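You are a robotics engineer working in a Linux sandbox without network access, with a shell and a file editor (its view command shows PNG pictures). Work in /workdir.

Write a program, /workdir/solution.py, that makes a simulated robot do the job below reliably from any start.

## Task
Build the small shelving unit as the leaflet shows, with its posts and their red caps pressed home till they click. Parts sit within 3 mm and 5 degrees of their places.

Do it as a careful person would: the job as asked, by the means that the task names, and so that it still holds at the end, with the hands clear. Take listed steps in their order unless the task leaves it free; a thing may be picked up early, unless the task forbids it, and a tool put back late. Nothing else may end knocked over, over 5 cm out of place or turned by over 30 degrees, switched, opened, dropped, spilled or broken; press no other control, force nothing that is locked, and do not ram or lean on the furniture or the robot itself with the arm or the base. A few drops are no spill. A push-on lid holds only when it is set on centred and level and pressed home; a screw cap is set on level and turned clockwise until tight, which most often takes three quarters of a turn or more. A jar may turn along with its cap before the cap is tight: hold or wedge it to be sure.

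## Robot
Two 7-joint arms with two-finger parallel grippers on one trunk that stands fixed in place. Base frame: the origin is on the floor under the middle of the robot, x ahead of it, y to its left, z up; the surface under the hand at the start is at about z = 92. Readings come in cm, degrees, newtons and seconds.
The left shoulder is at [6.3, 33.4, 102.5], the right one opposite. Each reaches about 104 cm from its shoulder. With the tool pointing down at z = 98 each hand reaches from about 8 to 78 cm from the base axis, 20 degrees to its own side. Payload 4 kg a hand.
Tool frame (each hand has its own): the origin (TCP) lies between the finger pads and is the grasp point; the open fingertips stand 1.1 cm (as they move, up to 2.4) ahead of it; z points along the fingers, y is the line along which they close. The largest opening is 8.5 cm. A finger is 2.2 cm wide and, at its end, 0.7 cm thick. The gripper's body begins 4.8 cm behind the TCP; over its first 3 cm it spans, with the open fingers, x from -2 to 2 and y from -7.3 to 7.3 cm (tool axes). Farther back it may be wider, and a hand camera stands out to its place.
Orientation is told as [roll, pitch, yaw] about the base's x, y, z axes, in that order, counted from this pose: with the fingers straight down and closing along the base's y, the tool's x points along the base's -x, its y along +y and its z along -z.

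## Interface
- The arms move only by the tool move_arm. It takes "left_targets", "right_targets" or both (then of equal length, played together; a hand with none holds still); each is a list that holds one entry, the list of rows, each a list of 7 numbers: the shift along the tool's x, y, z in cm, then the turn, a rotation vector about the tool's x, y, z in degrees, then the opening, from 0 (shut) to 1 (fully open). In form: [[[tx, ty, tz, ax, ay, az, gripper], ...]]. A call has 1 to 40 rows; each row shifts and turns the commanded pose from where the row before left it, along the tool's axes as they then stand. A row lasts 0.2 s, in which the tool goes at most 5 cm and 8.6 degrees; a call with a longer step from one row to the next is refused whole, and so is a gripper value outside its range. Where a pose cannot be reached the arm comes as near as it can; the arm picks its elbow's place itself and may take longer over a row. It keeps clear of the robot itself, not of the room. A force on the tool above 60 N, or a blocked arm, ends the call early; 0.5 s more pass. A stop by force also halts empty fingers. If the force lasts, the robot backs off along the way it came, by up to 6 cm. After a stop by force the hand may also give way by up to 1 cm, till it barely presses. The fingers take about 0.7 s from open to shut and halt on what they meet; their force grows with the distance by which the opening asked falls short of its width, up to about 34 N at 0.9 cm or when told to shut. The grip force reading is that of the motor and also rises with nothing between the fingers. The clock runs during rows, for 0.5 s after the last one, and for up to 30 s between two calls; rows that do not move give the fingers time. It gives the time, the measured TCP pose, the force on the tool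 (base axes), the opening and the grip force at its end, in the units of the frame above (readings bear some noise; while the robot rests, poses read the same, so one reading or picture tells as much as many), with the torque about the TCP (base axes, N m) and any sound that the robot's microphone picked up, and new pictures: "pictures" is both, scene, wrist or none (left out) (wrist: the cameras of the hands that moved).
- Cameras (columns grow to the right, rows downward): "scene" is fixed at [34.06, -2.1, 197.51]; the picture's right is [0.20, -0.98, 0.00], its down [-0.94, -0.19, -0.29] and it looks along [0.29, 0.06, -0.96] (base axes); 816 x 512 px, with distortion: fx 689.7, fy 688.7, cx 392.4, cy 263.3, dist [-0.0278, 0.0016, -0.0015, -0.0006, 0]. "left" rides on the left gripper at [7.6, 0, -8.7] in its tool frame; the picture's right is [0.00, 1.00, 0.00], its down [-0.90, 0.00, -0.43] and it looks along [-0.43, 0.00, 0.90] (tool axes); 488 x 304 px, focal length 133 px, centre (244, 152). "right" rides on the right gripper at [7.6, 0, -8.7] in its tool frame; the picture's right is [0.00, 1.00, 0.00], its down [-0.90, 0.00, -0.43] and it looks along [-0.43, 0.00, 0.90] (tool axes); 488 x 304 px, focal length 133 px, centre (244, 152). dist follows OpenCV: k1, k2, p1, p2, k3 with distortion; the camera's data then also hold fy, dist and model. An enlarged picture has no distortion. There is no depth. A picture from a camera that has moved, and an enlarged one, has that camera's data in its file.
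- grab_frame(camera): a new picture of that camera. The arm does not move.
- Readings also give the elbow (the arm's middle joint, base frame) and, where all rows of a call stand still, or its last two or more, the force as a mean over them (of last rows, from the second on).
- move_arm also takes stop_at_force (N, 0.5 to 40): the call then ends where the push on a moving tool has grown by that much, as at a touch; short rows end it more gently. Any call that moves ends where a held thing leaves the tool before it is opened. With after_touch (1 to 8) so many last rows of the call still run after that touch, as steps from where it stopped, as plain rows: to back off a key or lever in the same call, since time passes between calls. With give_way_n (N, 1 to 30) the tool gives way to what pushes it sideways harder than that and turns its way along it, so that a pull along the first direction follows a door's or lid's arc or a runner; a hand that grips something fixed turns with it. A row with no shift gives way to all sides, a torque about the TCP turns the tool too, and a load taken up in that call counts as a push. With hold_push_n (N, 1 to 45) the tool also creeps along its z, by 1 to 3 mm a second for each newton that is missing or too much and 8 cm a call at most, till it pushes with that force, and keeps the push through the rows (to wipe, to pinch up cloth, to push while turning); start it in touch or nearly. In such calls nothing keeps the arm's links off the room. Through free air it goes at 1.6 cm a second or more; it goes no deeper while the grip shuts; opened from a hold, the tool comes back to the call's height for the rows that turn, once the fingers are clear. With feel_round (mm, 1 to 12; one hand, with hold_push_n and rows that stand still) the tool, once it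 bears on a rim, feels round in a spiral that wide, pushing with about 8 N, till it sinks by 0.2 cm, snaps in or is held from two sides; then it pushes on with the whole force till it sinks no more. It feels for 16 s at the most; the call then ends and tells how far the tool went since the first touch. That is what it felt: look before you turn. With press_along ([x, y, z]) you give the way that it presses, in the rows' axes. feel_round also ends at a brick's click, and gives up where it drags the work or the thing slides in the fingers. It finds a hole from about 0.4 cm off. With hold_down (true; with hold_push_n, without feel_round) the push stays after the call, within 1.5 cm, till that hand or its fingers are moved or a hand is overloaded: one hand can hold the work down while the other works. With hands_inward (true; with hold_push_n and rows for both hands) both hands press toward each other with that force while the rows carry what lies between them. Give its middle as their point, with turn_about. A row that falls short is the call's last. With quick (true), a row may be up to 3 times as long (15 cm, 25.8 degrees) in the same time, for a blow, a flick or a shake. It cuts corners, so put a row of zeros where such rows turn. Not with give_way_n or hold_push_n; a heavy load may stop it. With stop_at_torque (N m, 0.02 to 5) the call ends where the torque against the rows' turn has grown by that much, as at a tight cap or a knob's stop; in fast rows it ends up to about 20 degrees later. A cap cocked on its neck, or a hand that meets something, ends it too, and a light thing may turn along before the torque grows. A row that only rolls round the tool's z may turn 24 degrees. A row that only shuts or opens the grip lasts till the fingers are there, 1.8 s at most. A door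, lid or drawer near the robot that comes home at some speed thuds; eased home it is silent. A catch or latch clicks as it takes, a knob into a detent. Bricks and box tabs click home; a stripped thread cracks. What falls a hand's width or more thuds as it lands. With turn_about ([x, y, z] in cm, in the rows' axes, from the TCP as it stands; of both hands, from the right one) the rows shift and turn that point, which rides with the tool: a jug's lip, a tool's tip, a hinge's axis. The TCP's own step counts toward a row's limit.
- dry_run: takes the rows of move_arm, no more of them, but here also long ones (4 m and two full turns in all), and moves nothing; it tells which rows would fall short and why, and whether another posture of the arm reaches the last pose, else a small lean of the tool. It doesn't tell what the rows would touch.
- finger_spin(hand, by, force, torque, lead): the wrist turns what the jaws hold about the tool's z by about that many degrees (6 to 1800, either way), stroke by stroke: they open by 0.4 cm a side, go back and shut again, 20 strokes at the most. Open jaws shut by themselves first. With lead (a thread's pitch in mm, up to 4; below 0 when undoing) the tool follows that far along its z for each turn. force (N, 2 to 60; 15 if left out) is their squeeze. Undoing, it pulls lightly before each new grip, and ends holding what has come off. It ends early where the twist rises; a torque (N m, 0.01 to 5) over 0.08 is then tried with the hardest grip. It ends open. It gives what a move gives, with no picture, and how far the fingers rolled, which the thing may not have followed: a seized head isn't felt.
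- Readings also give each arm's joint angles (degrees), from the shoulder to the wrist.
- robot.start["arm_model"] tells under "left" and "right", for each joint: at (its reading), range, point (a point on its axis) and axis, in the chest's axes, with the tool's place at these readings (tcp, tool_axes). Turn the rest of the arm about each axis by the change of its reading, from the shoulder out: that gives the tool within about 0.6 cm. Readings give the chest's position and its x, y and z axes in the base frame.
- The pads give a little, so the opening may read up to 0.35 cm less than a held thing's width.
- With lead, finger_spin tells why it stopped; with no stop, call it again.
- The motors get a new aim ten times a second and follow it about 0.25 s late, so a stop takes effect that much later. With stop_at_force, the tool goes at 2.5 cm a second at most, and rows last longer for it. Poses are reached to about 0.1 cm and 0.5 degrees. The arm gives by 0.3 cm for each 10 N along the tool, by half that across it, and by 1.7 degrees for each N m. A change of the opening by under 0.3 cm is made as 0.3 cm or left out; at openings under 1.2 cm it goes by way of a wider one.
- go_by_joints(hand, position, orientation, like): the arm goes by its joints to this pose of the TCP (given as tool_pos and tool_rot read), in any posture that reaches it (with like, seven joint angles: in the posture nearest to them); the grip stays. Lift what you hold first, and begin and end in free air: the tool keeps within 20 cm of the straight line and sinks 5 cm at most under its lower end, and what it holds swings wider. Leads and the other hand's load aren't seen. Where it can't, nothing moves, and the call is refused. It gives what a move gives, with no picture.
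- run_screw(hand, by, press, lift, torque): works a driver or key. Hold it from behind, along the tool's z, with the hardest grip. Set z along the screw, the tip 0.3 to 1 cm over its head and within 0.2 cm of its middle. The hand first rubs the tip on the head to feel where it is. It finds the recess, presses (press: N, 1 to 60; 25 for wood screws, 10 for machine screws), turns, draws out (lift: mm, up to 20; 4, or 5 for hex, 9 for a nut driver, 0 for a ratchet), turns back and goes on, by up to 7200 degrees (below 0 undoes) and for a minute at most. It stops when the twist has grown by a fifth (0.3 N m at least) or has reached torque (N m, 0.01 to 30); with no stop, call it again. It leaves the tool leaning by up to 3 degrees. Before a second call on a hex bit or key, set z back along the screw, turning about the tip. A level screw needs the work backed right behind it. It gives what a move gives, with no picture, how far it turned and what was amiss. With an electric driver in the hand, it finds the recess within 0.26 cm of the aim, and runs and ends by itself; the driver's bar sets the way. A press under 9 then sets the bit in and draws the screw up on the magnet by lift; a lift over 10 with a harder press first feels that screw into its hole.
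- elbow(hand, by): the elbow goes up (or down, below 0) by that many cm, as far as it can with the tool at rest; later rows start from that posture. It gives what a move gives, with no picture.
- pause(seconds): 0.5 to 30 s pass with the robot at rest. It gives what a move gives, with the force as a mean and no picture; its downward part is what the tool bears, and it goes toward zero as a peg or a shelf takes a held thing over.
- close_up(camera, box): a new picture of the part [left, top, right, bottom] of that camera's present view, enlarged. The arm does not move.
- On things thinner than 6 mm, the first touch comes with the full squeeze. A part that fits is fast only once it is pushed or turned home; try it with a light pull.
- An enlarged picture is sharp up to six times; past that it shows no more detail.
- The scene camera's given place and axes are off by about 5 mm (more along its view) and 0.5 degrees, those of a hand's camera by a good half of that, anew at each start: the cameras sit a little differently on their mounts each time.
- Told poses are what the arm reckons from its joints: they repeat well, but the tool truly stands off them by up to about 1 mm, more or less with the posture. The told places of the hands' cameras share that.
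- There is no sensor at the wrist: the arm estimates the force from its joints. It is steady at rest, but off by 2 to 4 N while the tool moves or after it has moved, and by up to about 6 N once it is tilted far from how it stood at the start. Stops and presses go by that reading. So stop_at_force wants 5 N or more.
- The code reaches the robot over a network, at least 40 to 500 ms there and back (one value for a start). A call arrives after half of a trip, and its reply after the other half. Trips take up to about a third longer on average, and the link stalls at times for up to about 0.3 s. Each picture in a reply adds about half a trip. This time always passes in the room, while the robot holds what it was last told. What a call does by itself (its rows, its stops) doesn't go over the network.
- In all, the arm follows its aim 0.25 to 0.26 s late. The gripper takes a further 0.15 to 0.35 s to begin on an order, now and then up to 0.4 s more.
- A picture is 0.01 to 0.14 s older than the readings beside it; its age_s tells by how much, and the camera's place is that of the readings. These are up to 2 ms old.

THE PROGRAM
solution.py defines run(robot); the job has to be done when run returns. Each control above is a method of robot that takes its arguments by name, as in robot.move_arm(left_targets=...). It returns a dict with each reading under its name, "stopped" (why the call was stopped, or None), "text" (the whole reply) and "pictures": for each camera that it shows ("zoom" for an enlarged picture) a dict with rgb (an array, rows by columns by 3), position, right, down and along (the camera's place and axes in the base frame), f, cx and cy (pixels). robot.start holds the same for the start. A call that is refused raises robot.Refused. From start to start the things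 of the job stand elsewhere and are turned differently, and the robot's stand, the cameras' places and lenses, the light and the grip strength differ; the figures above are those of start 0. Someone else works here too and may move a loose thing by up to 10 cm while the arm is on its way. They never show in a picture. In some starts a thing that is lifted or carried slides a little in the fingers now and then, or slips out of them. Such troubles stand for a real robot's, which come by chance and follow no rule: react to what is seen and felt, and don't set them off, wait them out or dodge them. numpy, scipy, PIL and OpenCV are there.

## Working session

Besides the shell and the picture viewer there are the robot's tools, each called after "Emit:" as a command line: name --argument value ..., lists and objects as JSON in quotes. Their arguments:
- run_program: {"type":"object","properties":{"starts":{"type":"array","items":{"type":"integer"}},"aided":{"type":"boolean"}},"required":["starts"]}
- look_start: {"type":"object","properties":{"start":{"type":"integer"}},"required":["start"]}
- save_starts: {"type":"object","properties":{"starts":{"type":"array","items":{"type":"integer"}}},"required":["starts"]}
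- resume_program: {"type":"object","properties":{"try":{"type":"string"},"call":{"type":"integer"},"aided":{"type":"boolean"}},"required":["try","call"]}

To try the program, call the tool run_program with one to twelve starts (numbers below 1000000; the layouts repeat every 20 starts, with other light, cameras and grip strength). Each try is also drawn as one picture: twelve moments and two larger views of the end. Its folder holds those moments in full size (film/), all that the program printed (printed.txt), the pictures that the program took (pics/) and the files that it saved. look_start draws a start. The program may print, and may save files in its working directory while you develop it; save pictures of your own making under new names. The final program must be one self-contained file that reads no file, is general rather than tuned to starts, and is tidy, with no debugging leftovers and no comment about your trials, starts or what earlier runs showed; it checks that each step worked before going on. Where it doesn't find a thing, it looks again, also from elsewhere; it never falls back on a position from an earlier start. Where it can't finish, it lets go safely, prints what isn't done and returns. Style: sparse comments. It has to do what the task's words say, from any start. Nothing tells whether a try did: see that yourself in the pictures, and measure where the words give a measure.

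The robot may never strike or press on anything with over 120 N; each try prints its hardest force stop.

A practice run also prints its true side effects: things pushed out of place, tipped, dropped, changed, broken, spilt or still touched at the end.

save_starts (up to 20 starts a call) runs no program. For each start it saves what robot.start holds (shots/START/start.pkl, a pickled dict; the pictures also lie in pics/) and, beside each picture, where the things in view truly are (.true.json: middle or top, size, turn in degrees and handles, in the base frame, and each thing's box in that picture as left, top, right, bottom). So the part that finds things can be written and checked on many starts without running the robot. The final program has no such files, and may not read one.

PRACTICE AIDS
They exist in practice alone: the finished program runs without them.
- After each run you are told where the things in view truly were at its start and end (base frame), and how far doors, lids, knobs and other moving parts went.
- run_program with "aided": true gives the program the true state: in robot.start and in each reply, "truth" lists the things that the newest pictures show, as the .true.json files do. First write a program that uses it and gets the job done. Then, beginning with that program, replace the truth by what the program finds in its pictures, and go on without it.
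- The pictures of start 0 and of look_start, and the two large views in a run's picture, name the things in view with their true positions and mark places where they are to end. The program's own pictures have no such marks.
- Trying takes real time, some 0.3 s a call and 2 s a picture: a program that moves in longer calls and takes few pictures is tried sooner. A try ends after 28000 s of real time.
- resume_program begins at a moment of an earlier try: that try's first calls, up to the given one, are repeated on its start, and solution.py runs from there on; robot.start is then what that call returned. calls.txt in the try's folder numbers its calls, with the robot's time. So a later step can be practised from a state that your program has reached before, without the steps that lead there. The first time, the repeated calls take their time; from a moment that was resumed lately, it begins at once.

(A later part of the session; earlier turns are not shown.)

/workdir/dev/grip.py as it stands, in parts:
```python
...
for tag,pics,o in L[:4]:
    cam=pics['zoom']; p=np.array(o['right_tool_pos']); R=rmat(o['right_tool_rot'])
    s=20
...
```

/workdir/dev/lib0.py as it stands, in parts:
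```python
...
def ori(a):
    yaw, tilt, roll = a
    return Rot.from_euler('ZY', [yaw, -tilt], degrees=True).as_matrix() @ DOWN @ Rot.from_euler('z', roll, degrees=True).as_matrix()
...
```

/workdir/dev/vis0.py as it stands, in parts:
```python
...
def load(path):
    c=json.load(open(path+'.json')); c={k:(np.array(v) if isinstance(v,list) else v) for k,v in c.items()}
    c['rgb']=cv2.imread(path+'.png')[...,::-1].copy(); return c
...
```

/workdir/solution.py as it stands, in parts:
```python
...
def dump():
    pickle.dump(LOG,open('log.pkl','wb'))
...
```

View /workdir/pics/m.png

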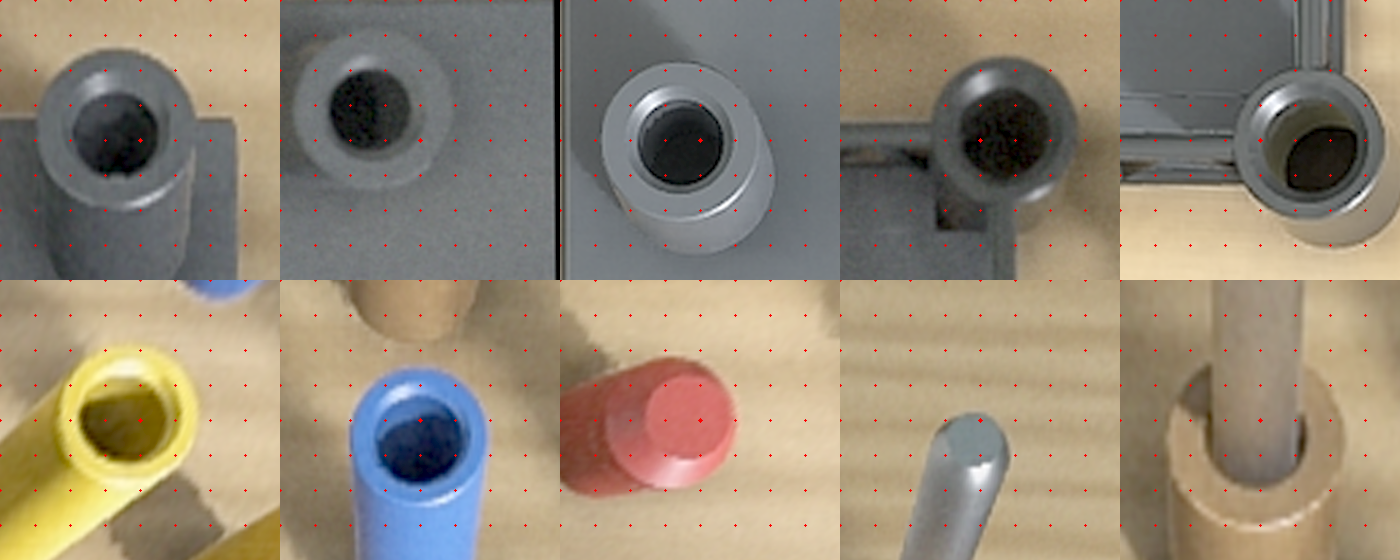

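```bash
cd /workdir; cat > dev/kin0.py <<'EOF'
import numpy as np
from scipy.spatial.transform import Rotation as Rot
class Chain:
    def __init__(self, start, side):
        m = start['arm_model'][side]
        axes = np.array(start['chest axes']); origin = np.array(start['chest position'])
        self.q0 = np.array(m['at']); self.limit = np.array(m['range'])
        self.axis = np.array(m['axis']) @ axes
        self.axis /= np.linalg.norm(self.axis, axis=1, keepdims=True)
        self.point = np.array(m['point']) @ axes + origin
        self.tcp = np.array(m['tcp']) @ axes + origin
        self.rot = Rot.from_matrix((np.array(m['tool_axes']) @ axes).T).as_matrix()
        self.K = np.array([np.cross(np.eye(3), a) for a in self.axis])
    def forward(self, q):
        d = np.radians(np.atleast_2d(q) - self.q0)
        R = np.tile(np.eye(3), (len(d), 1, 1)); t = np.zeros((len(d), 3))
        pts, axes = [], []
        for i in range(7):
            pts.append(R @ self.point[i] + t); axes.append(R @ self.axis[i])
            s, c = np.sin(d[:, i, None, None]), np.cos(d[:, i, None, None])
            R = R @ (np.eye(3) + s * self.K[i] + (1 - c) * self.K[i] @ self.K[i])
            t = pts[-1] - R @ self.point[i]
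        return R @ self.tcp + t, R @ self.rot, np.stack(pts, 1), np.stack(axes, 1)
    def solve(self, q, p, R, steps=4, w=np.ones(7)):
        q = np.array(np.atleast_2d(q), float)
        for _ in range(steps):
            tp, tR, pts, axes = self.forward(q)
            e = np.hstack([(p - tp) / 30, Rot.from_matrix(R @ tR.transpose(0, 2, 1)).as_rotvec()])
            J = np.concatenate([np.cross(axes, tp[:, None] - pts) / 30, axes], 2)*w[:,None]
            dq = (J @ np.linalg.solve(J.transpose(0, 2, 1) @ J + 1e-4 * np.eye(6), e[..., None]))[..., 0]*w
            q += np.degrees(dq / np.maximum(1, np.abs(dq).max(1, keepdims=True) / 0.5))
        return q, np.linalg.norm(e, axis=1) * 30
EOF
python3 - <<'EOF'
import sys,re; sys.path.insert(0,'dev')
from kin0 import *; from lib0 import *
st=pickle.load(open('shots/6/start.pkl','rb'))
ch={'l':Chain(st,'left'),'r':Chain(st,'right')}
prev={'l':(np.array(st['left_tool_pos']),np.zeros(3),ch['l'].q0),'r':(np.array(st['right_tool_pos']),np.zeros(3),ch['r'].q0)}
for l in open('runs/003_start6/printed.txt'):
    if l[:2] not in('l ','r '): continue
    a=[np.array(x.replace(',',' ').split(),float) for x in re.findall(r'\[([^\]]*)\]',l)]
    n=l[0]; p0,a0,q=prev[n]
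    for t in np.linspace(0,1,40)[1:]:
        q,e=ch[n].solve(q,p0+(a[0]-p0)*t,ori(a0+(a[1]-a0)*t),2)
    print(n,np.round(q[0]).astype(int),a[4].astype(int),'fkerr',np.round(ch[n].forward(a[4])[0][0]-a[0]-a[2],1))
    prev[n]=(a[0],a[1],a[4])
EOF
```

```text
l [  3   7  18  61  -2 112  15] [  1   7  16  61  -2 112  14] fkerr [-0.1 -0.   0.1]
l [ 2 -7 15 98 -9 50 17] [ 2 -6 15 97 -9 50 17] fkerr [ 0.4  0.2 -0.1]
r [  0  15 -32  53   9 114 -27] [  1  15 -29  53   8 114 -26] fkerr [-0.  -0.4 -0.2]
r [   1   24  -23   99 -101   59  127] [   0   24  -24   99 -100   58  127] fkerr [-0.1  0.1 -0.2]
r [   0   24  -24   99 -101   58  127] [   0   24  -24   99 -100   58  127] fkerr [-0.1  0.1 -0.2]
r [   0   24  -24   99 -101   58  127] [   0   24  -24   99 -100   58  127] fkerr [-0.1  0.1 -0.2]
r [   3   23  -19   99 -101   60  217] [-26  63 -99  98  12   7 140] fkerr [-0.3  0.4 -0.1]
r [-27  59 -95  98 -32   8  91] [-27  60 -95  98 -28   8  88] fkerr [-0.   0.1 -0.3]
r [  9  32 -67 100 -85 -75  74] [  8  33 -69 100 -84 -76  74] fkerr [0.1 0.3 0.5]
r [ 13  42 -62 109 -74 -78  59] [ 13  42 -62 109 -74 -78  59] fkerr [ 0.   0.1 -0.1]
r [  8  43 -67 101 -69 -60  78] [  8  43 -67 100 -69 -61  79] fkerr [0.2 0.1 0.6]
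r [ -29   70  -92   89 -116  -33  187] [-11  38 -32  90 -60  32 103] fkerr [ 0.1 -0.4  0. ]
r [  -4   10  -28  113 -118    3  125] [  -4   10  -28  113 -110    3  118] fkerr [-0.1 -0.3 -0.2]
r [  87   23   73  124 -186    8  160] [  87   24   75  124 -176    8  150] fkerr [ 0.2 -0.2  0.1]
r [  80   23   78  135 -176   18  150] [  82   28   86  135 -152   20  126] fkerr [0.1 0.2 0.1]
r [  66   12   55  106 -149  -11  134] [  66   12   55  105 -150  -11  136] fkerr [ 0.2 -0.7  0.4]
r [  56   -8   53   92 -171  -53  175] [  65  -10   58   92 -167  -53  172] fkerr [0.  0.3 0.3]
l [ 5 18 13 81 -8 57  9] [ 7 18 15 80 -9 58 10] fkerr [ 0.  -0.6  0.2]
l [22 22 15 91 -3 42 -8] [22 22 15 91 -2 42 -9] fkerr [0.4 0.2 0.7]
l [-30  39 -38  78 -41  55  93] [-35  43 -50  77 -30  52  86] fkerr [-0.   0.1 -0.2]
l [-28  20 -61 114 -60 -12  74] [-27  20 -60 114 -60 -11  74] fkerr [ 0.2  0.1 -0.1]
l [ 33  42 -46  82 -86 -74  75] [ 34  41 -45  82 -87 -73  76] fkerr [-0.4 -0.2  0. ]
l [ 34  36 -48  67 -94 -78  94] [ 34  36 -49  67 -94 -78  94] fkerr [-0.1 -0.1  0.3]
l [  -9   52  -96   44 -133 -101  220] [  -4   67 -135   65  -92 -104  175] fkerr [-0.7 -0.7  0.4]
l [  -8   81 -132   70  -95 -110  201] [  -8   80 -126   82  -88  -93  169] fkerr [-0.1 -0.2  0.1]
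```

```bash
cd /workdir; cat > dev/a_geom.py <<'EOF'
"""Builds the small shelving unit: posts, short spacers, shelf, long spacers, shelf, caps.

Lengths are in cm and angles in degrees. Poses are 4x4 matrices in the base frame; a part's
own frame has its origin in the middle of its foot and z along its axis.
"""
import itertools
from dataclasses import dataclass

import cv2
import numpy as np
from scipy import ndimage, optimize
from scipy.spatial.transform import Rotation

UP = np.array([0.0, 0.0, 1.0])
DOWN_TOOL = np.diag([-1.0, 1.0, -1.0])
TABLE_Z = 92.0
FULL_OPENING = 8.5

# The kit: radius and height of its round parts, and where the four corner tubes are.
ROUND = {"post": (0.6, 19.0), "short spacer": (0.98, 4.5), "long spacer": (0.98, 6.5),
         "cap": (0.95, 1.8), "holder": (1.25, 2.8)}
CORNERS = np.array([[9.0, 5.0, 0.0], [-9.0, 5.0, 0.0], [-9.0, -5.0, 0.0], [9.0, -5.0, 0.0]])
PLATE = np.array([22.0, 14.0, 0.6])
SOCKET_RADIUS, SOCKET_TOP = 1.13, 2.8
SLEEVE_RADIUS, SHELF_HEIGHT = 1.08, 2.2


class Trouble(Exception):
    """A step could not be done."""


def turn(axis, degrees):
    return Rotation.from_euler(axis, degrees, degrees=True).as_matrix()


def pose(position=(0, 0, 0), rotation=np.eye(3)):
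    out = np.eye(4)
    out[:3, :3], out[:3, 3] = rotation, position
    return out


def apply(frame, points):
    return np.asarray(points, float) @ frame[:3, :3].T + frame[:3, 3]


def shifted(frame, by):
    return pose(frame[:3, 3] + by, frame[:3, :3])


def nudged(frame, six):
    """The frame after a shift and a turn (radians) along its own axes."""
    return frame @ pose(six[:3], Rotation.from_rotvec(six[3:]).as_matrix())


def unit(v):
    return v / np.linalg.norm(v, axis=-1, keepdims=True)


def angle_between(a, b):
    return np.degrees(np.arccos(np.clip(unit(a) @ unit(b), -1, 1)))


def hand_rotation(heading, tilt):
    """Fingers lean from straight down toward the heading, with the camera on the upper side."""
    return turn("z", heading) @ turn("y", -tilt) @ DOWN_TOOL @ turn("z", 180)


def between(a, b, step, degrees):
    """Poses on the straight way from a to b, without a."""
    spin = Rotation.from_matrix(a[:3, :3].T @ b[:3, :3]).as_rotvec()
    shift = b[:3, 3] - a[:3, 3]
    n = int(np.ceil(max(np.linalg.norm(shift) / step, np.degrees(np.linalg.norm(spin)) / degrees, 1e-6)))
    return [pose(a[:3, 3] + shift * t, a[:3, :3] @ Rotation.from_rotvec(spin * t).as_matrix())
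            for t in np.arange(1, n + 1) / n]


def ring(radius, z, count=16):
    a = np.arange(count) * 2 * np.pi / count
    return np.stack([radius * np.cos(a), radius * np.sin(a), np.full(count, float(z))], 1)


def box_points(low, high, step=1.3):
    ticks = [np.linspace(a, b, int(np.ceil(abs(b - a) / step)) + 1) for a, b in zip(low, high)]
    return np.array(list(itertools.product(*ticks)))


@dataclass
class Solid:
    """A cylinder (size: radius, height) or a box (size: three lengths) standing on its frame."""
    frame: np.ndarray
    size: tuple

    def distance(self, points):
        p = (points - self.frame[:3, 3]) @ self.frame[:3, :3]
        axial = np.abs(p[..., 2] - self.size[-1] / 2) - self.size[-1] / 2
        if len(self.size) == 2:
            d = [np.hypot(p[..., 0], p[..., 1]) - self.size[0], axial]
        else:
            d = [np.abs(p[..., 0]) - self.size[0] / 2, np.abs(p[..., 1]) - self.size[1] / 2, axial]
        return np.sqrt(sum(np.maximum(x, 0) ** 2 for x in d)) + np.minimum(np.maximum.reduce(d), 0)

    def points(self):
        if len(self.size) == 2:
            heights = np.linspace(0, self.size[1], int(self.size[1] / 1.5) + 2)
            return apply(self.frame, np.vstack([ring(self.size[0], z, 8) for z in heights]))
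        x, y, z = self.size
        return apply(self.frame, box_points((-x / 2, -y / 2, 0), (x / 2, y / 2, z), 2.5))


@dataclass(eq=False)
class Part:
    kind: str
    frame: np.ndarray

    @property
    def height(self):
        return ROUND[self.kind][1] if self.kind in ROUND else {"shelf": SHELF_HEIGHT, "base": SOCKET_TOP}[self.kind]

    @property
    def foot(self):
        return self.frame[:3, 3]

    @property
    def axis(self):
        return self.frame[:3, 2]

    @property
    def middle(self):
        return self.foot + self.axis * self.height / 2

    def solids(self):
        if self.kind in ROUND:
            return [Solid(self.frame, ROUND[self.kind])]
        if self.kind == "base":
            body, radius = tuple(PLATE), SOCKET_RADIUS
        else:
            body, radius = (2 * CORNERS[0, 0] + 0.4, 2 * CORNERS[0, 1] + 0.4, SHELF_HEIGHT), SLEEVE_RADIUS
        return [Solid(self.frame, body)] + [Solid(self.frame @ pose(c), (radius, self.height)) for c in CORNERS]


def clearance(points, solids):
    """Least distance from each set of points (last two axes) to any of the solids."""
    least = np.full(points.shape[:-2], 99.0)
    for solid in solids:
        least = np.minimum(least, solid.distance(points).min(-1))
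    return least
EOF
cat > dev/b_motion.py <<'EOF'


def finger_tip(width):
    return -3.35 + np.sqrt(5.7 ** 2 - (width / 2 - 0.67) ** 2)


def hand_pieces(width):
    """Convex pieces of the hand, each as points in the tool frame; the two pads come first."""
    tip, inner = finger_tip(width), width / 2
    hinge = np.array([inner + 0.65, tip - 4.85])
    knuckle = np.array([5.7 + 0.06 * width, -6.9 - 0.22 * width])

    def link(a, b, half, thick):
        return np.array([[x, y + dy, z] for y, z in np.linspace(a, b, 6)
                         for x in (-half, 0, half) for dy in (-thick, thick)])

    finger = [np.vstack([box_points((-1.1, inner, tip - 3.75), (1.1, inner + 0.75, tip)),
                         box_points((-0.8, inner + 1.4, tip - 3.75), (0.8, inner + 1.4, tip - 0.8))]),
              link(hinge + (0.4, 1.1), (1.3, -8.4), 1.95, 0.7),
              link(hinge + (1.8, 0.2), knuckle, 1.4, 0.7),
              link(knuckle, (3.0, -9.0), 1.4, 0.7)]
    pieces = [piece * (1, side, 1) for piece in finger for side in (1, -1)]
    return pieces + [box_points((-1.6, -2.5, -10.5), (1.6, 2.5, -4.8), 1.7),
                     np.vstack([ring(3.8, z) for z in np.arange(-26.4, -10, 2.0)]),
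                     box_points((-5.7, -2.7, -12.4), (-3.0, 2.7, -8.5)),
                     box_points((3.5, -4.7, -17.0), (7.9, 4.7, -14.4), 2.4),
                     box_points((6.5, -1.3, -11.5), (9.6, 1.3, -8.2), 1.7)]


class Chain:
    """Kinematics of one arm; every method works on a batch of postures."""

    def __init__(self, start, side):
        model = start["arm_model"][side]
        chest, origin = np.array(start["chest axes"]), np.array(start["chest position"])
        self.zero, self.range = np.array(model["at"]), np.array(model["range"])
        self.axes = unit(np.array(model["axis"]) @ chest)
        self.points = np.array(model["point"]) @ chest + origin
        self.tcp = np.array(model["tcp"]) @ chest + origin
        self.rotation = Rotation.from_matrix((np.array(model["tool_axes"]) @ chest).T).as_matrix()
        self.cross = np.array([np.cross(np.eye(3), a) for a in self.axes])

    def forward(self, q):
        change = np.radians(q - self.zero)
        rot, shift = np.tile(np.eye(3), (len(q), 1, 1)), np.zeros((len(q), 3))
        points, axes = [], []
        for i, k in enumerate(self.cross):
            points.append(rot @ self.points[i] + shift)
            axes.append(rot @ self.axes[i])
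            a = change[:, i, None, None]
            rot = rot @ (np.eye(3) + np.sin(a) * k + (1 - np.cos(a)) * (k @ k))
            shift = points[-1] - rot @ self.points[i]
        return rot @ self.tcp + shift, rot @ self.rotation, np.stack(points, 1), np.stack(axes, 1)

    def solve(self, q, goal, steps):
        """Least joint motion toward the goal poses, which is also how the robot follows rows."""
        for _ in range(steps):
            tcp, rot, points, axes = self.forward(q)
            miss = np.hstack([(goal[..., :3, 3] - tcp) / 30,
                              Rotation.from_matrix(goal[..., :3, :3] @ rot.transpose(0, 2, 1)).as_rotvec()])
            jac = np.concatenate([np.cross(axes, tcp[:, None] - points) / 30, axes], 2)
            step = (jac @ np.linalg.solve(jac.transpose(0, 2, 1) @ jac + 1e-4 * np.eye(6), miss[..., None]))[..., 0]
            q = q + np.degrees(step / np.maximum(1, np.abs(step).max(1, keepdims=True) / 0.5))
        return q, 30 * np.linalg.norm(miss, axis=1)

    def strain(self, q):
        """Grows toward the joints' ends, a straight wrist or elbow and a low elbow."""
        room = np.minimum(q - self.range[:, 0], self.range[:, 1] - q)
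        wanted = np.array([30, 20, 30, 14, 30, 14, 30])
        elbow = self.forward(q)[2][:, 3, 2] - self.points[1, 2]
        return (np.sum(np.maximum(0, 1 - room / wanted) ** 2, 1) * 12
                + np.maximum(0, 1 - np.abs(q[:, 5]) / 35) ** 2 * 10
                + np.maximum(0, 1 - q[:, 3] / 40) ** 2 * 10
                + np.maximum(0, 1 - elbow / 32) ** 2 * 20)

    def links(self, q):
        """Points along the upper arm and the forearm."""
        joints = self.forward(q)[2]
        t = np.linspace(0, 1, 8)[1:, None]
        return np.concatenate([joints[:, a, None] * (1 - t) + joints[:, b, None] * t for a, b in ((1, 3), (3, 5))], 1)


@dataclass
class Plan:
    cost: float
    choice: int
    path: list
    first: np.ndarray
    last: np.ndarray


class Arm:
    LINK_RADIUS = 6.0

    def __init__(self, robot, side):
        self.robot, self.side = robot, side
        self.chain = Chain(robot.start, side)
        self.opening = 1.0
        self.load = None
        self.sounds = []
        self.read(robot.start)
        self.aim = self.frame[:3, :3]

    def read(self, reply):
        self.frame = pose(reply[self.side + "_tool_pos"], turn("xyz", reply[self.side + "_tool_rot"]) @ DOWN_TOOL)
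        self.q = np.array(reply[self.side + "_joint angles"])
        self.width = reply[self.side + "_grip_width"]
        self.force = np.array(reply[self.side + "_contact_force"])
        self.stopped = reply["stopped"]
        self.sounds += [line for line in reply["text"].splitlines() if "click" in line]

    def play(self, rows, **options):
        for i in range(0, len(rows), 40):
            self.read(self.robot.move_arm(**{self.side + "_targets": [rows[i:i + 40]]}, pictures="none", **options))
            if self.stopped:
                self.aim = self.frame[:3, :3]
                break

    def line(self, goal, step=3.0, settle=0, **options):
        """Straight to the goal; the rows are along the commanded axes, which lag the measured ones."""
        rows, last = [], self.frame
        for frame in between(self.frame, goal, step, 7.0):
            spin = last[:3, :3].T @ frame[:3, :3]
            shift = self.aim.T @ (frame[:3, 3] - last[:3, 3])
            rows.append([*shift.tolist(), *Rotation.from_matrix(spin).as_rotvec(degrees=True).tolist(), self.opening])
            self.aim, last = self.aim @ spin, frame
        self.play(rows + [[0.0] * 6 + [self.opening]] * settle, **options)

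    def grip(self, width):
        self.opening = float(np.clip(width / FULL_OPENING, 0, 1))
        self.play([[0.0] * 6 + [self.opening]])

    def swing(self, goal, q):
        angles = Rotation.from_matrix(goal[:3, :3] @ DOWN_TOOL).as_euler("xyz", degrees=True)
        self.read(self.robot.go_by_joints(hand=self.side, position=goal[:3, 3].tolist(),
                                          orientation=angles.tolist(), like=q.tolist()))
        self.aim = (self.frame if self.stopped else goal)[:3, :3]

    def outline(self, width=None):
        """Points of the hand and of what it holds, in the tool frame."""
        points = hand_pieces(self.width if width is None else width)
        if self.load is not None:
            points += [solid.points() for solid in self.load.solids()]
        return np.vstack(points)

    def solids(self):
        """This arm as an obstacle for the other one."""
        joints = self.chain.forward(self.q[None])[2][0]
        out = []
        for a, b, radius in ((joints[1], joints[3], 6.5), (joints[3], joints[5], 6.5), (joints[5], self.frame[:3, 3], 9.0)):
            rot = Rotation.align_vectors([b - a], [UP])[0].as_matrix()
            out.append(Solid(pose(a - 5 * unit(b - a), rot), (radius, np.linalg.norm(b - a) + 10)))
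        return out

    def plans(self, paths, solids, costs=None):
        """Postures in which the hand can follow one of the paths (equally long lists of poses), best first."""
        paths = np.array(paths)
        seeds = np.array([[0, 30, swivel, 85, 0, 0, 0] for swivel in (-55, -20, 20, 55)], float)
        q, choice = [], []
        for i, path in enumerate(paths):
            wrist = path[0, :3, 3] - 31 * path[0, :3, 2] - self.chain.points[1]
            azimuth = np.degrees(np.arctan2(wrist[1], wrist[0])) * self.chain.axes[0, 2]
            for seed, roll, bend in itertools.product(seeds, (-70, 70), (-60, 60)):
                q.append(seed + [azimuth + 0.6 * seed[2], 0, 0, 0, roll, bend, 0])
                choice.append(i)
        q, choice = np.array(q), np.array(choice)
        first = (self.chain.solve(q, paths[choice, 0], 25)[0] + 180) % 360 - 180
        q, worst, good = first, np.zeros(len(q)), np.ones(len(q), bool)
        for k in range(paths.shape[1]):
            q, miss = self.chain.solve(q, paths[choice, k], 4)
            inside = np.all((q > self.chain.range[:, 0] + 4) & (q < self.chain.range[:, 1] - 4), 1)
            room = clearance(self.chain.links(q), solids) - self.LINK_RADIUS
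            good &= inside & (miss < 0.2) & (room > 1.0) & (np.sign(q[:, 5]) == np.sign(first[:, 5]))
            worst = np.maximum(worst, self.chain.strain(q) + np.maximum(0, 4 - room) * 0.5)
        total = worst + (0 if costs is None else np.asarray(costs)[choice])
        return [Plan(total[i], choice[i], list(paths[choice[i]]), first[i], q[i]) for i in np.argsort(total) if good[i]]

    def swing_is_clear(self, a, b, solids):
        q = np.linspace(a, b, int(np.abs(b - a).max() / 2.5) + 2)
        tcp, rot = self.chain.forward(q)[:2]
        chord = np.linspace(tcp[0], tcp[-1], len(q))
        if tcp[:, 2].min() < min(tcp[0, 2], tcp[-1, 2]) - 3.5 or np.linalg.norm(tcp - chord, axis=1).max() > 16:
            return False
        room = clearance(self.outline()[::2] @ rot.transpose(0, 2, 1) + tcp[:, None], solids)
        wanted = np.minimum(2.5, np.minimum(room[0] + np.linalg.norm(tcp - tcp[0], axis=1) * 0.1,
                                            room[-1] + np.linalg.norm(tcp - tcp[-1], axis=1) * 0.1) - 0.3)
        return (room > wanted).all() and clearance(self.chain.links(q), solids).min() > self.LINK_RADIUS + 1

    def travel(self, plans, solids):
        """Goes by the joints to the start of the best plan that can be reached clear of everything."""
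        plans = sorted(plans, key=lambda p: p.cost + np.abs(p.first - self.q).sum() / 150)
        for plan in plans[:30]:
            if plan.cost < plans[0].cost + 4 and self.swing_is_clear(self.q, plan.first, solids):
                if self.try_swings([(plan.path[0], plan.first)]):
                    return plan
        for rise, plan in itertools.product((4, 9, 15), plans[:12]):
            stops, last = [], self.q
            for share in (0.25, 0.5, 0.75):
                q = (self.q + (plan.first - self.q) * share)[None]
                tcp, rot = self.chain.forward(q)[:2]
                level = max(self.frame[2, 3], plan.path[0][2, 3], tcp[0, 2] - rise) + rise
                via = pose([*tcp[0, :2], level], rot[0])
                q, miss = self.chain.solve(q, via, 12)
                if miss[0] > 0.2 or self.chain.strain(q)[0] > 20 or not self.swing_is_clear(last, q[0], solids):
                    break
                stops.append((via, q[0]))
                last = q[0]
            else:
                if self.swing_is_clear(last, plan.first, solids) and self.try_swings(stops + [(plan.path[0], plan.first)]):
                    return plan
        raise Trouble(f"the {self.side} arm finds no clear way")

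    def try_swings(self, stops):
        try:
            for goal, q in stops:
                self.swing(goal, q)
                if self.stopped:
                    return False
        except self.robot.Refused:
            return False
        return True
EOF
cat > dev/z_log.py <<'EOF'


import pickle as _pickle, time as _time
class _Logger:
    def __init__(self, robot):
        self._r = robot; self.start = robot.start; self.Refused = robot.Refused; self.log = []; self.n = 0; self.tag=''; self.last=robot.start
    def __getattr__(self, name):
        f = getattr(self._r, name)
        def call(**kw):
            self.n += 1
            try:
                o = f(**kw)
            except self._r.Refused as e:
                print('  #%d REFUSED' % self.n, name, str(e)[:200]); raise
            if 'time' in o: self.last = {k: v for k, v in o.items() if k not in ('pictures', 'text')}
            if name in ('move_arm', 'go_by_joints', 'pause'):
                s = kw.get('hand') or ('left' if 'left_targets' in kw else 'right')
                extra = [l for l in o['text'].split('\n') if not l.startswith(('left_', 'right_', 'chest', 'time', 'left joints', 'right joints'))]
                opts = {k: v for k, v in kw.items() if k in ('stop_at_force', 'hold_push_n', 'give_way_n', 'feel_round')}
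                print('  #%d %.0fs %s %s' % (self.n, o['time'], name[:2], s[0]), o[s + '_tool_pos'], o[s + '_tool_rot'], 'F', o[s + '_contact_force'], 'w', o[s + '_grip_width'], o[s + '_gripper_force'],
                      'q', np.round(o[s + '_joint angles']).astype(int).tolist(), ('dq %.0f' % np.abs(np.array(kw['like']) - o[s + '_joint angles']).max()) if 'like' in kw else '', opts or '', extra or '')
            for cam, p in (o.get('pictures') or {}).items():
                self.log.append(dict(n=self.n, tag=self.tag, camera=kw.get('camera', cam), pic=p, state=self.last, truth=o.get('truth')))
            return o
        return call
_run = run
def run(robot):
    r = _Logger(robot); t = _time.process_time()
    try:
        _run(r)
    finally:
        print('cpu', round(_time.process_time() - t), 'pictures', len(r.log), 'calls', r.n)
        _pickle.dump(dict(start=robot.start, log=r.log), open('log.pkl', 'wb'))
EOF
cat > dev/x_mech.py <<'EOF'

BOARD = 93.2
TILT = {"post": 60, "short spacer": 60, "long spacer": 55, "cap": 40}
def grasp(kind):
    R = hand_rotation(0, TILT[kind])
    if kind == "cap":
        point, pad = [0, 0, 0.25 + 0.0], np.array([-0.75, 0, 2.0])
        point = [0, 0, 0.75]
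    else:
        point, pad = [0, 0, {"post": 9.5, "short spacer": 3.3, "long spacer": 5.0}[kind]], np.array([0, 0, 0.6])
    return pose(point - R @ pad, R)

def run(robot):
    arms = {s: Arm(robot, s) for s in ("left", "right")}
    base = Part("base", pose([62, 8.05, BOARD], turn("z", 90)))
    ys = (-11, -17.2, -23.4, -29.6)
    parts = [Part(k, pose([x, y, BOARD])) for k, x in (("post", 73.5), ("holder", 73.5), ("long spacer", 66.5), ("short spacer", 59.5), ("cap", 53)) for y in ys]
    parts += [Part("shelf", pose([63, y, BOARD])) for y in (28.1, 43.1)] + [base]
    fixed = [Solid(pose([60, 0, BOARD - 10]), (300, 300, 10)), Solid(pose([77, 7.8, 93.5], turn("y", 31)), (1.5, 43, 32))]
    def solids(arm, skip=(), floor=True):
        other = arms["left" if arm.side == "right" else "right"]
        return fixed[0 if floor else 1:] + other.solids() + [s for p in parts if p not in skip for s in p.solids()]
    def snap(arm, tag, point=None, span=120):
        robot.tag = tag
        if point is None:
            return robot.grab_frame(camera=arm.side)
        d = apply(np.linalg.inv(arm.frame), point) - [7.6, 0, -8.7]
        z = d @ [-0.43, 0, 0.9]
        u, v = 244 + 133 * d[1] / z, 152 + 133 * (d @ [-0.9, 0, -0.43]) / z
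        u = np.clip(u, span * 0.8, 488 - span * 0.8); v = np.clip(v, span / 2, 304 - span / 2)
        return robot.close_up(camera=arm.side, box=[int(u - span * 0.8), int(v - span / 2), int(u + span * 0.8), int(v + span / 2)])
    def station(arm, part_frames, hold, top, low, width, skip):
        paths, costs, frames = [], [], []
        for f in part_frames:
            g = f @ hold
            path = [shifted(g, UP * h) for h in np.linspace(top, low, 6)]
            pts = np.vstack(hand_pieces(width))
            room = clearance(np.array([apply(p, pts) for p in path]), solids(arm, skip, False)).min()
            if room > 0.6:
                paths.append(path); costs.append(max(0, 3 - room) ** 2 * 1.0); frames.append((f, room))
        plans = arm.plans(paths, solids(arm, skip), costs) if paths else []
        return plans, frames
    def park(arm):
        s = 1 if arm.side == "left" else -1
        plans = arm.plans([[pose([42, 40 * s, 126], hand_rotation(0, 15))]], solids(arm))
        arm.travel(plans, solids(arm))
    R, L = arms["right"], arms["left"]
    park(L); park(R)
    sockets = apply(base.frame, CORNERS)
    order = sorted(sockets, key=lambda s: (-round(s[0]), -s[1]))
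    levels = {"post": 0.6, "short spacer": 2.8, "long spacer": 9.5, "cap": 18.2}
    for kind in ("post", "short spacer", "shelf", "long spacer", "shelf", "cap"):
        if kind == "shelf":
            arm = L; park(R)
            shelf = [p for p in parts if p.kind == "shelf" and p.foot[2] < 94][0]
            level = 7.3 if shelf.foot[1] < 35 else 16.0
            Rg = hand_rotation(0, 15)
            hold = pose(np.array([0, -5, 0.55]) - Rg @ [-1.1, 0, 2.35] * [0, 0, 1], Rg)
            hold[0, 3] = -0.2
            plans, fr = station(arm, [shelf.frame], hold, 22, 0, 3.0, [shelf])
            print('shelf pick', plans[0].cost, fr[0][1])
            plan = arm.travel(plans, solids(arm)); arm.grip(3.0)
            snap(arm, 'shelf top')
            arm.line(shifted(plan.path[-1], UP * 6)); snap(arm, 'shelf hover')
            arm.line(plan.path[-1], 1.5, stop_at_force=10); snap(arm, 'shelf at')
            arm.grip(0); parts.remove(shelf); arm.load = Part("shelf", np.linalg.inv(hold))
            arm.line(plan.path[0]); snap(arm, 'shelf held')
            goal = pose([62, 8.05, BOARD + level], turn("z", -90))
            plans, fr = station(arm, [goal], hold, 22 - level, 0, 0.5, [])
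            print('shelf place', plans[0].cost, fr[0][1])
            plan = arm.travel(plans, solids(arm)); snap(arm, 'shelf over')
            arm.line(shifted(goal @ hold, UP * (20.2 - level))); snap(arm, 'shelf near')
            for c in CORNERS: snap(arm, 'shelf near z', apply(goal, c) + UP * (21 - level), 70)
            arm.line(shifted(goal @ hold, UP * -0.5), 0.5, stop_at_force=10); snap(arm, 'shelf down')
            arm.grip(3.0); arm.load = None; parts.append(Part("shelf", goal))
            arm.line(plan.path[0]); snap(arm, 'shelf left'); park(L)
            continue
        for k, socket in enumerate(order):
            arm = L if (k == 0 and "spacer" in kind) else R
            if arm is L: park(R)
            part = [p for p in parts if p.kind == kind and p.foot[1] < -5][0]
            hold = grasp(kind); dia = 2 * ROUND[kind][0]
            skip = [p for p in parts if np.linalg.norm(p.foot[:2] - part.foot[:2]) < 0.1]
            plans, fr = station(arm, [part.frame @ pose(rotation=turn("z", a)) for a in range(-60, 61, 10)], hold, 22, 0, dia + 2.0, skip)
            plan = arm.travel(plans, solids(arm)); arm.grip(dia + 2.0)
            print(kind, k, 'pick cost %.1f room %.1f heading %.0f' % (plan.cost, fr[plan.choice][1], np.degrees(np.arctan2(plan.path[0][1, 2], plan.path[0][0, 2]))))
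            snap(arm, kind + ' top')
            arm.line(shifted(plan.path[-1], UP * 5)); snap(arm, kind + ' hover', part.middle, 150)
            arm.line(plan.path[-1], 1.5); snap(arm, kind + ' at', part.middle, 150)
            arm.grip(0); snap(arm, kind + ' shut', part.middle, 150)
            parts.remove(part); arm.load = Part(kind, np.linalg.inv(hold))
            arm.line(plan.path[0])
            level = levels[kind]
            skip = [p for p in parts if np.linalg.norm(p.foot[:2] - socket[:2]) < 0.1]
            if kind == "cap": skip += [p for p in parts if p.kind == "shelf"]
            plans, fr = station(arm, [pose(socket + UP * level, turn("z", a)) for a in range(-110, 111, 10)], hold, 22 - level, 0, dia + 1.0, skip)
            plan = arm.travel(plans, solids(arm))
            print(kind, k, 'place cost %.1f room %.1f heading %.0f' % (plan.cost, fr[plan.choice][1], np.degrees(np.arctan2(plan.path[0][1, 2], plan.path[0][0, 2]))))
            entry = (2.8 if kind == "post" else 19.6) - level
            snap(arm, kind + ' over', apply(arm.frame, arm.load.foot), 150)
            arm.line(shifted(plan.path[-1], UP * (entry + 0.7))); snap(arm, kind + ' near', apply(arm.frame, arm.load.foot), 100)
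            arm.line(shifted(plan.path[-1], UP * -0.6), 0.5, stop_at_force=10)
            if kind in ("post", "cap"):
                arm.line(shifted(arm.frame, UP * -2.0), 0.15, stop_at_force=35)
            snap(arm, kind + ' down', apply(arm.frame, arm.load.middle), 150)
            arm.grip(dia + 1.0); arm.load = None; parts.append(Part(kind, pose(socket + UP * level)))
            arm.line(plan.path[0]); snap(arm, kind + ' left', socket + UP * 12, 200)
            if arm is L: park(L)
    park(R)
    robot.grab_frame(camera='scene')
EOF
cat dev/a_geom.py dev/b_motion.py dev/x_mech.py dev/z_log.py > solution.py
cat > dev/fake.py <<'EOF'
import pickle, sys, numpy as np
sys.path.insert(0,'/workdir')
import solution as S
from scipy.spatial.transform import Rotation
class Fake:
    class Refused(Exception): pass
    def __init__(s):
        s.start=pickle.load(open('/workdir/shots/6/start.pkl','rb')); s.st={k:v for k,v in s.start.items() if k!='pictures'}; s.st['text']=''
        s.ch={n:S.Chain(s.start,n) for n in('left','right')}
    def set(s,n,F,q):
        s.st[n+'_tool_pos']=np.round(F[:3,3],2).tolist(); s.st[n+'_tool_rot']=np.round(Rotation.from_matrix(F[:3,:3]@S.DOWN_TOOL).as_euler('xyz',degrees=True),2).tolist(); s.st[n+'_joint angles']=q.tolist()
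    def move_arm(s,**kw):
        n='left' if 'left_targets' in kw else 'right'
        F=S.pose(s.st[n+'_tool_pos'],S.turn('xyz',s.st[n+'_tool_rot'])@S.DOWN_TOOL); q=np.array([s.st[n+'_joint angles']])
        for r in kw[n+'_targets'][0]:
            F=S.nudged(F,np.r_[r[:3],np.radians(r[3:6])]); q,_=s.ch[n].solve(q,F,3)
        s.st[n+'_grip_width']=max(1.2,r[6]*8.5); s.set(n,F,q[0]); return dict(s.st)
    def go_by_joints(s,hand,position,orientation,like):
        s.set(hand,S.pose(position,S.turn('xyz',orientation)@S.DOWN_TOOL),np.array(like)); return dict(s.st)
    def grab_frame(s,**k): return {}
    close_up=grab_frame
S.run(Fake())
EOF
cd /tmp && python3 /workdir/dev/fake.py > /tmp/fake.txt; grep -v '#' /tmp/fake.txt; grep -c 'go ' /tmp/fake.txt
```

```text
post 0 pick cost 0.2 room 2.5 heading -10
post 0 place cost 0.0 room 5.5 heading 20
post 1 pick cost 0.2 room 2.5 heading -10
post 1 place cost 0.0 room 5.5 heading 10
post 2 pick cost 0.2 room 2.5 heading -10
post 2 place cost 0.0 room 5.5 heading 30
post 3 pick cost 0.0 room 2.9 heading -20
post 3 place cost 0.0 room 5.5 heading 10
short spacer 0 pick cost 1.3 room 1.8 heading 0
short spacer 0 place cost 1.9 room 1.6 heading -60
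short spacer 1 pick cost 1.4 room 1.8 heading 0
short spacer 1 place cost 2.8 room 1.3 heading 60
short spacer 2 pick cost 1.8 room 1.7 heading -20
short spacer 2 place cost 1.9 room 1.6 heading 20
short spacer 3 pick cost 1.4 room 1.9 heading -20
short spacer 3 place cost 1.9 room 1.6 heading 10
shelf pick 4.919044602532622 0.7821080723956312
cpu 11 pictures 0 calls 177
28Traceback (most recent call last):
  File "/workdir/dev/fake.py", line 22, in <module>
    S.run(Fake())
    ~~~~~^^^^^^^^
  File "/workdir/solution.py", line 507, in run
    _run(r)
    ~~~~^^^
  File "/workdir/solution.py", line 437, in run
    print('shelf place', plans[0].cost, fr[0][1])
                         ~~~~~^^^
IndexError: list index out of range
```

```bash
cd /tmp; cat > t.py <<'EOF'
import sys; sys.path.insert(0,'/workdir')
import pickle, numpy as np, solution as S
from solution import *
class R: start=pickle.load(open('/workdir/shots/6/start.pkl','rb'))
L=Arm(R,'left')
posts=[Solid(pose([62+a,8+b,93.8]),(0.6,19)) for a in(-5,5) for b in(-9,9)]
for tilt in (-15,0,10,15,20,25):
  for flip in (0,180):
    Rg=hand_rotation(-90,tilt)@turn('z',flip)
    g=pose(np.array([57,8,93.2+7.3+0.55+0.3])-Rg@[0,0,2.35],Rg)
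    path=[shifted(g,UP*h) for h in np.linspace(13.5,0,6)]
    pts=np.vstack(hand_pieces(2.5))
    room=clearance(np.array([apply(p,pts) for p in path]),posts).min()
    pl=L.plans([path],posts)
    print(tilt,flip,round(room,1),path[0][2,3],[(round(p.cost,1),p.first.round().tolist()) for p in pl[:2]])
EOF
python3 t.py
```

```text
-15 0 -0.6 117.1199256917793 []
-15 180 0.0 117.1199256917793 []
0 0 -0.0 117.19999999999999 []
0 180 0.0 117.19999999999999 []
10 0 0.8 117.16429821957868 [(np.float64(1.6), [17.0, 37.0, -12.0, 31.0, -2.0, 107.0, 63.0]), (np.float64(1.7), [19.0, 37.0, -5.0, 32.0, -6.0, 107.0, 65.0])]
10 180 -0.1 117.16429821957868 [(np.float64(1.6), [16.0, 38.0, -17.0, 31.0, 1.0, 107.0, -118.0]), (np.float64(1.7), [19.0, 37.0, -4.0, 32.0, -7.0, 108.0, -115.0])]
15 0 0.0 117.1199256917793 [(np.float64(0.0), [15.0, 35.0, -7.0, 38.0, -10.0, 103.0, 66.0]), (np.float64(0.0), [12.0, 35.0, -16.0, 37.0, -5.0, 102.0, 64.0])]
15 180 -0.6 117.1199256917793 [(np.float64(0.0), [16.0, 35.0, -6.0, 37.0, -11.0, 103.0, -113.0]), (np.float64(0.0), [20.0, 34.0, 6.0, 38.0, -18.0, 103.0, -110.0])]
20 0 -0.1 117.05827765884688 [(np.float64(0.0), [0.0, 36.0, -41.0, 42.0, 6.0, 97.0, 59.0]), (np.float64(0.0), [8.0, 33.0, -19.0, 43.0, -8.0, 98.0, 66.0])]
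20 180 0.1 117.05827765884688 [(np.float64(0.0), [5.0, 34.0, -26.0, 42.0, -4.0, 97.0, -116.0]), (np.float64(0.0), [-3.0, 39.0, -53.0, 42.0, 15.0, 98.0, -125.0])]
25 0 -0.4 116.97982329953612 [(np.float64(0.0), [-5.0, 36.0, -44.0, 47.0, 3.0, 93.0, 60.0]), (np.float64(0.0), [3.0, 32.0, -21.0, 47.0, -13.0, 93.0, 68.0])]
25 180 -0.4 116.97982329953612 [(np.float64(0.0), [1.0, 33.0, -27.0, 47.0, -9.0, 93.0, -114.0]), (np.float64(0.0), [-9.0, 38.0, -56.0, 47.0, 11.0, 93.0, -124.0])]
```

```bash
cd /workdir; python3 - <<'EOF'
s=open('dev/x_mech.py').read()
s=s.replace("hold[0, 3] = -0.2","hold[0, 3] = 1.3")
open('dev/x_mech.py','w').write(s)
EOF
cat dev/a_geom.py dev/b_motion.py dev/x_mech.py dev/z_log.py > solution.py; cd /tmp && python3 /workdir/dev/fake.py > /tmp/fake.txt; grep -v '#' /tmp/fake.txt | tail -n +17; grep -c 'go ' /tmp/fake.txt
```

```text
shelf pick 3.863730718029255 1.0343625161212318
shelf place 4.297748617312051 1.2098812499466476
long spacer 0 pick cost 1.7 room 1.7 heading 0
long spacer 0 place cost 0.0 room 3.0 heading -70
long spacer 1 pick cost 1.2 room 1.9 heading -40
long spacer 1 place cost 0.0 room 3.0 heading 70
long spacer 2 pick cost 1.2 room 1.9 heading -40
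long spacer 2 place cost 0.0 room 3.1 heading 0
long spacer 3 pick cost 0.0 room 3.2 heading -50
long spacer 3 place cost 0.0 room 3.1 heading -20
shelf pick 0.0 12.302364559633919
shelf place 1.0932234780194743 5.184076936887392
cap 0 pick cost 0.6 room 2.2 heading -40
cap 0 place cost 0.3 room 4.8 heading 30
cap 1 pick cost 0.1 room 2.9 heading -60
cap 1 place cost 0.0 room 4.3 heading -20
cap 2 pick cost 0.0 room 2.9 heading -60
cap 2 place cost 0.2 room 7.6 heading 0
cap 3 pick cost 0.0 room 14.3 heading -60
cap 3 place cost 0.0 room 6.9 heading -20
cpu 29 pictures 0 calls 400
77
```

Emit:
run_program --starts '[6]' --aided true

```text
start 6: the program crashed; ended at 361 s after 186 calls; force stops 0; side effects: none; picture: runs/004_start6/film.png
truly, at the start (base frame, cm): short spacer middle [59.5, -11.0, 95.4], turned -90.0 degrees; short spacer middle [59.5, -17.2, 95.4], turned -90.0 degrees; short spacer middle [59.5, -23.4, 95.4], turned -90.0 degrees; short spacer middle [59.5, -29.6, 95.4], turned -90.0 degrees; basket shelf middle [63.0, 28.1, 94.3], turned 0.0 degrees; long spacer middle [66.5, -11.0, 96.4], turned -90.0 degrees; long spacer middle [66.5, -17.2, 96.4], turned -90.0 degrees; long spacer middle [66.5, -23.4, 96.4], turned -90.0 degrees; long spacer middle [66.5, -29.6, 96.4], turned -90.0 degrees; basket shelf middle [63.0, 43.1, 94.3], turned 0.0 degrees; steel post middle [73.5, -11.0, 102.7], turned -90.0 degrees; steel post middle [73.5, -17.2, 102.7], turned -90.0 degrees; steel post middle [73.5, -23.4, 102.7], turned -90.0 degrees; steel post middle [73.5, -29.6, 102.7], turned -90.0 degrees; post cap middle [53.0, -11.0, 94.1], turned -90.0 degrees; post cap middle [53.0, -17.2, 94.1], turned -90.0 degrees
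truly, at the end (base frame, cm): short spacer middle [67.1, 17.0, 98.4], turned -150.0 degrees; short spacer middle [67.1, -1.0, 98.4], turned -31.0 degrees; short spacer middle [57.1, 17.0, 98.4], turned -51.0 degrees; short spacer middle [57.0, -1.0, 98.4], turned -61.0 degrees; basket shelf middle [63.1, 27.1, 94.3], turned -2.0 degrees; long spacer middle [66.5, -11.0, 96.4], turned -90.0 degrees; long spacer middle [66.5, -17.2, 96.4], turned -90.0 degrees; long spacer middle [66.5, -23.4, 96.4], turned -90.0 degrees; long spacer middle [66.5, -29.6, 96.4], turned -90.0 degrees; basket shelf middle [63.0, 43.1, 94.3], turned 0.0 degrees; steel post middle [67.0, 17.0, 103.5], turned -61.0 degrees; steel post middle [67.0, -1.0, 103.5], turned -70.0 degrees; steel post middle [57.0, 17.0, 103.5], turned -60.0 degrees; steel post middle [57.0, -1.0, 103.5], turned -58.0 degrees; post cap middle [53.0, -11.0, 94.1], turned -90.0 degrees; post cap middle [53.0, -17.2, 94.1], turned -90.0 degrees
118.78] [0.0, 59.8, 159.9] F [-2.2, 2.7, -0.3] w 1.89 24.8 q [6, 2, -19, 107, 66, 42, -85]   
  #167 324s go r [56.5, -1.03, 118.74] [0.4, 59.8, -169.7] F [-1.2, 0.3, -0.8] w 1.89 24.8 q [34, 10, -17, 98, 67, 40, -82] dq 1  
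short spacer 3 place cost 1.9 room 1.6 heading 10
  #169 325s mo r [56.51, -1.08, 117.1] [-0.4, 60.4, -170.4] F [0.2, 1.7, 0.1] w 1.89 25.2 q [35, 10, -16, 102, 72, 38, -88]   
  #171 334s mo r [56.53, -1.04, 99.89] [0.1, 60.3, -169.6] F [-1.7, 1.2, 9.1] w 1.89 24.9 q [39, 26, -13, 118, 115, 42, -138]  {'stop_at_force': 10} 
  #173 337s mo r [56.52, -1.04, 99.87] [0.2, 60.3, -169.5] F [-0.6, 1.5, 0.4] w 3.01 0.2 q [39, 26, -13, 118, 115, 42, -138]   
  #174 340s mo r [56.42, -1.05, 118.1] [-0.2, 59.4, -170.2] F [-1.1, 1.9, -2.2] w 3.01 0.1 q [35, 10, -16, 99, 67, 39, -82]   
  #176 346s go r [42.01, -39.96, 125.94] [0.1, 14.8, -179.9] F [-0.8, 1.5, -2.3] w 3.01 0.2 q [28, -2, 40, 70, -2, 97, 12] dq 1  
shelf pick 3.863730718029255 1.0343625161212318
  #177 349s go l [64.3, 23.04, 118.28] [0.1, 14.8, -179.9] F [-0.6, 0.6, -0.2] w 2.96 0.0 q [12, 30, 4, 42, 0, 93, -10] dq 2  
  #178 350s mo l [64.28, 23.09, 118.3] [0.1, 14.8, -179.8] F [-0.6, 0.5, -0.1] w 2.96 0.1 q [12, 30, 4, 42, 0, 93, -10]   
  #180 352s mo l [64.32, 23.1, 102.28] [0.0, 15.1, -179.8] F [0.5, 2.4, -1.1] w 2.96 0.0 q [13, 29, 3, 74, 1, 62, -11]   
  #182 356s mo l [64.26, 23.11, 96.3] [0.0, 15.2, 179.7] F [1.2, 2.6, -0.3] w 2.96 0.0 q [13, 32, 3, 81, 1, 52, -11]  {'stop_at_force': 10} 
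  #184 359s mo l [64.25, 23.13, 96.38] [0.1, 15.2, 179.8] F [1.0, 2.0, -0.4] w 0.4 22.3 q [13, 32, 3, 81, 1, 52, -11]   
  #185 360s mo l [64.3, 23.04, 106.67] [0.1, 15.2, 179.7] F [1.3, -0.3, 0.2] w 0.0 20.0 q [13, 28, 3, 68, 1, 70, -10]   ['stopped in row 4 (left hand): the held thing left the tool; the commanded pose is now the measured one']
shelf place 4.297748617312051 1.2098812499466476
cpu 14 pictures 68 calls 186
Traceback (most recent call last):
  File "solution.py", line 507, in run
    _run(r)
    ~~~~^^^
  File "solution.py", line 438, in run
    plan = arm.travel(plans, solids(arm)); snap(arm, 'shelf over')
  File "solution.py", line 357, in travel
    raise Trouble(f"the {self.side} arm finds no clear way")
<run_path>.Trouble: the left arm finds no clear way
```

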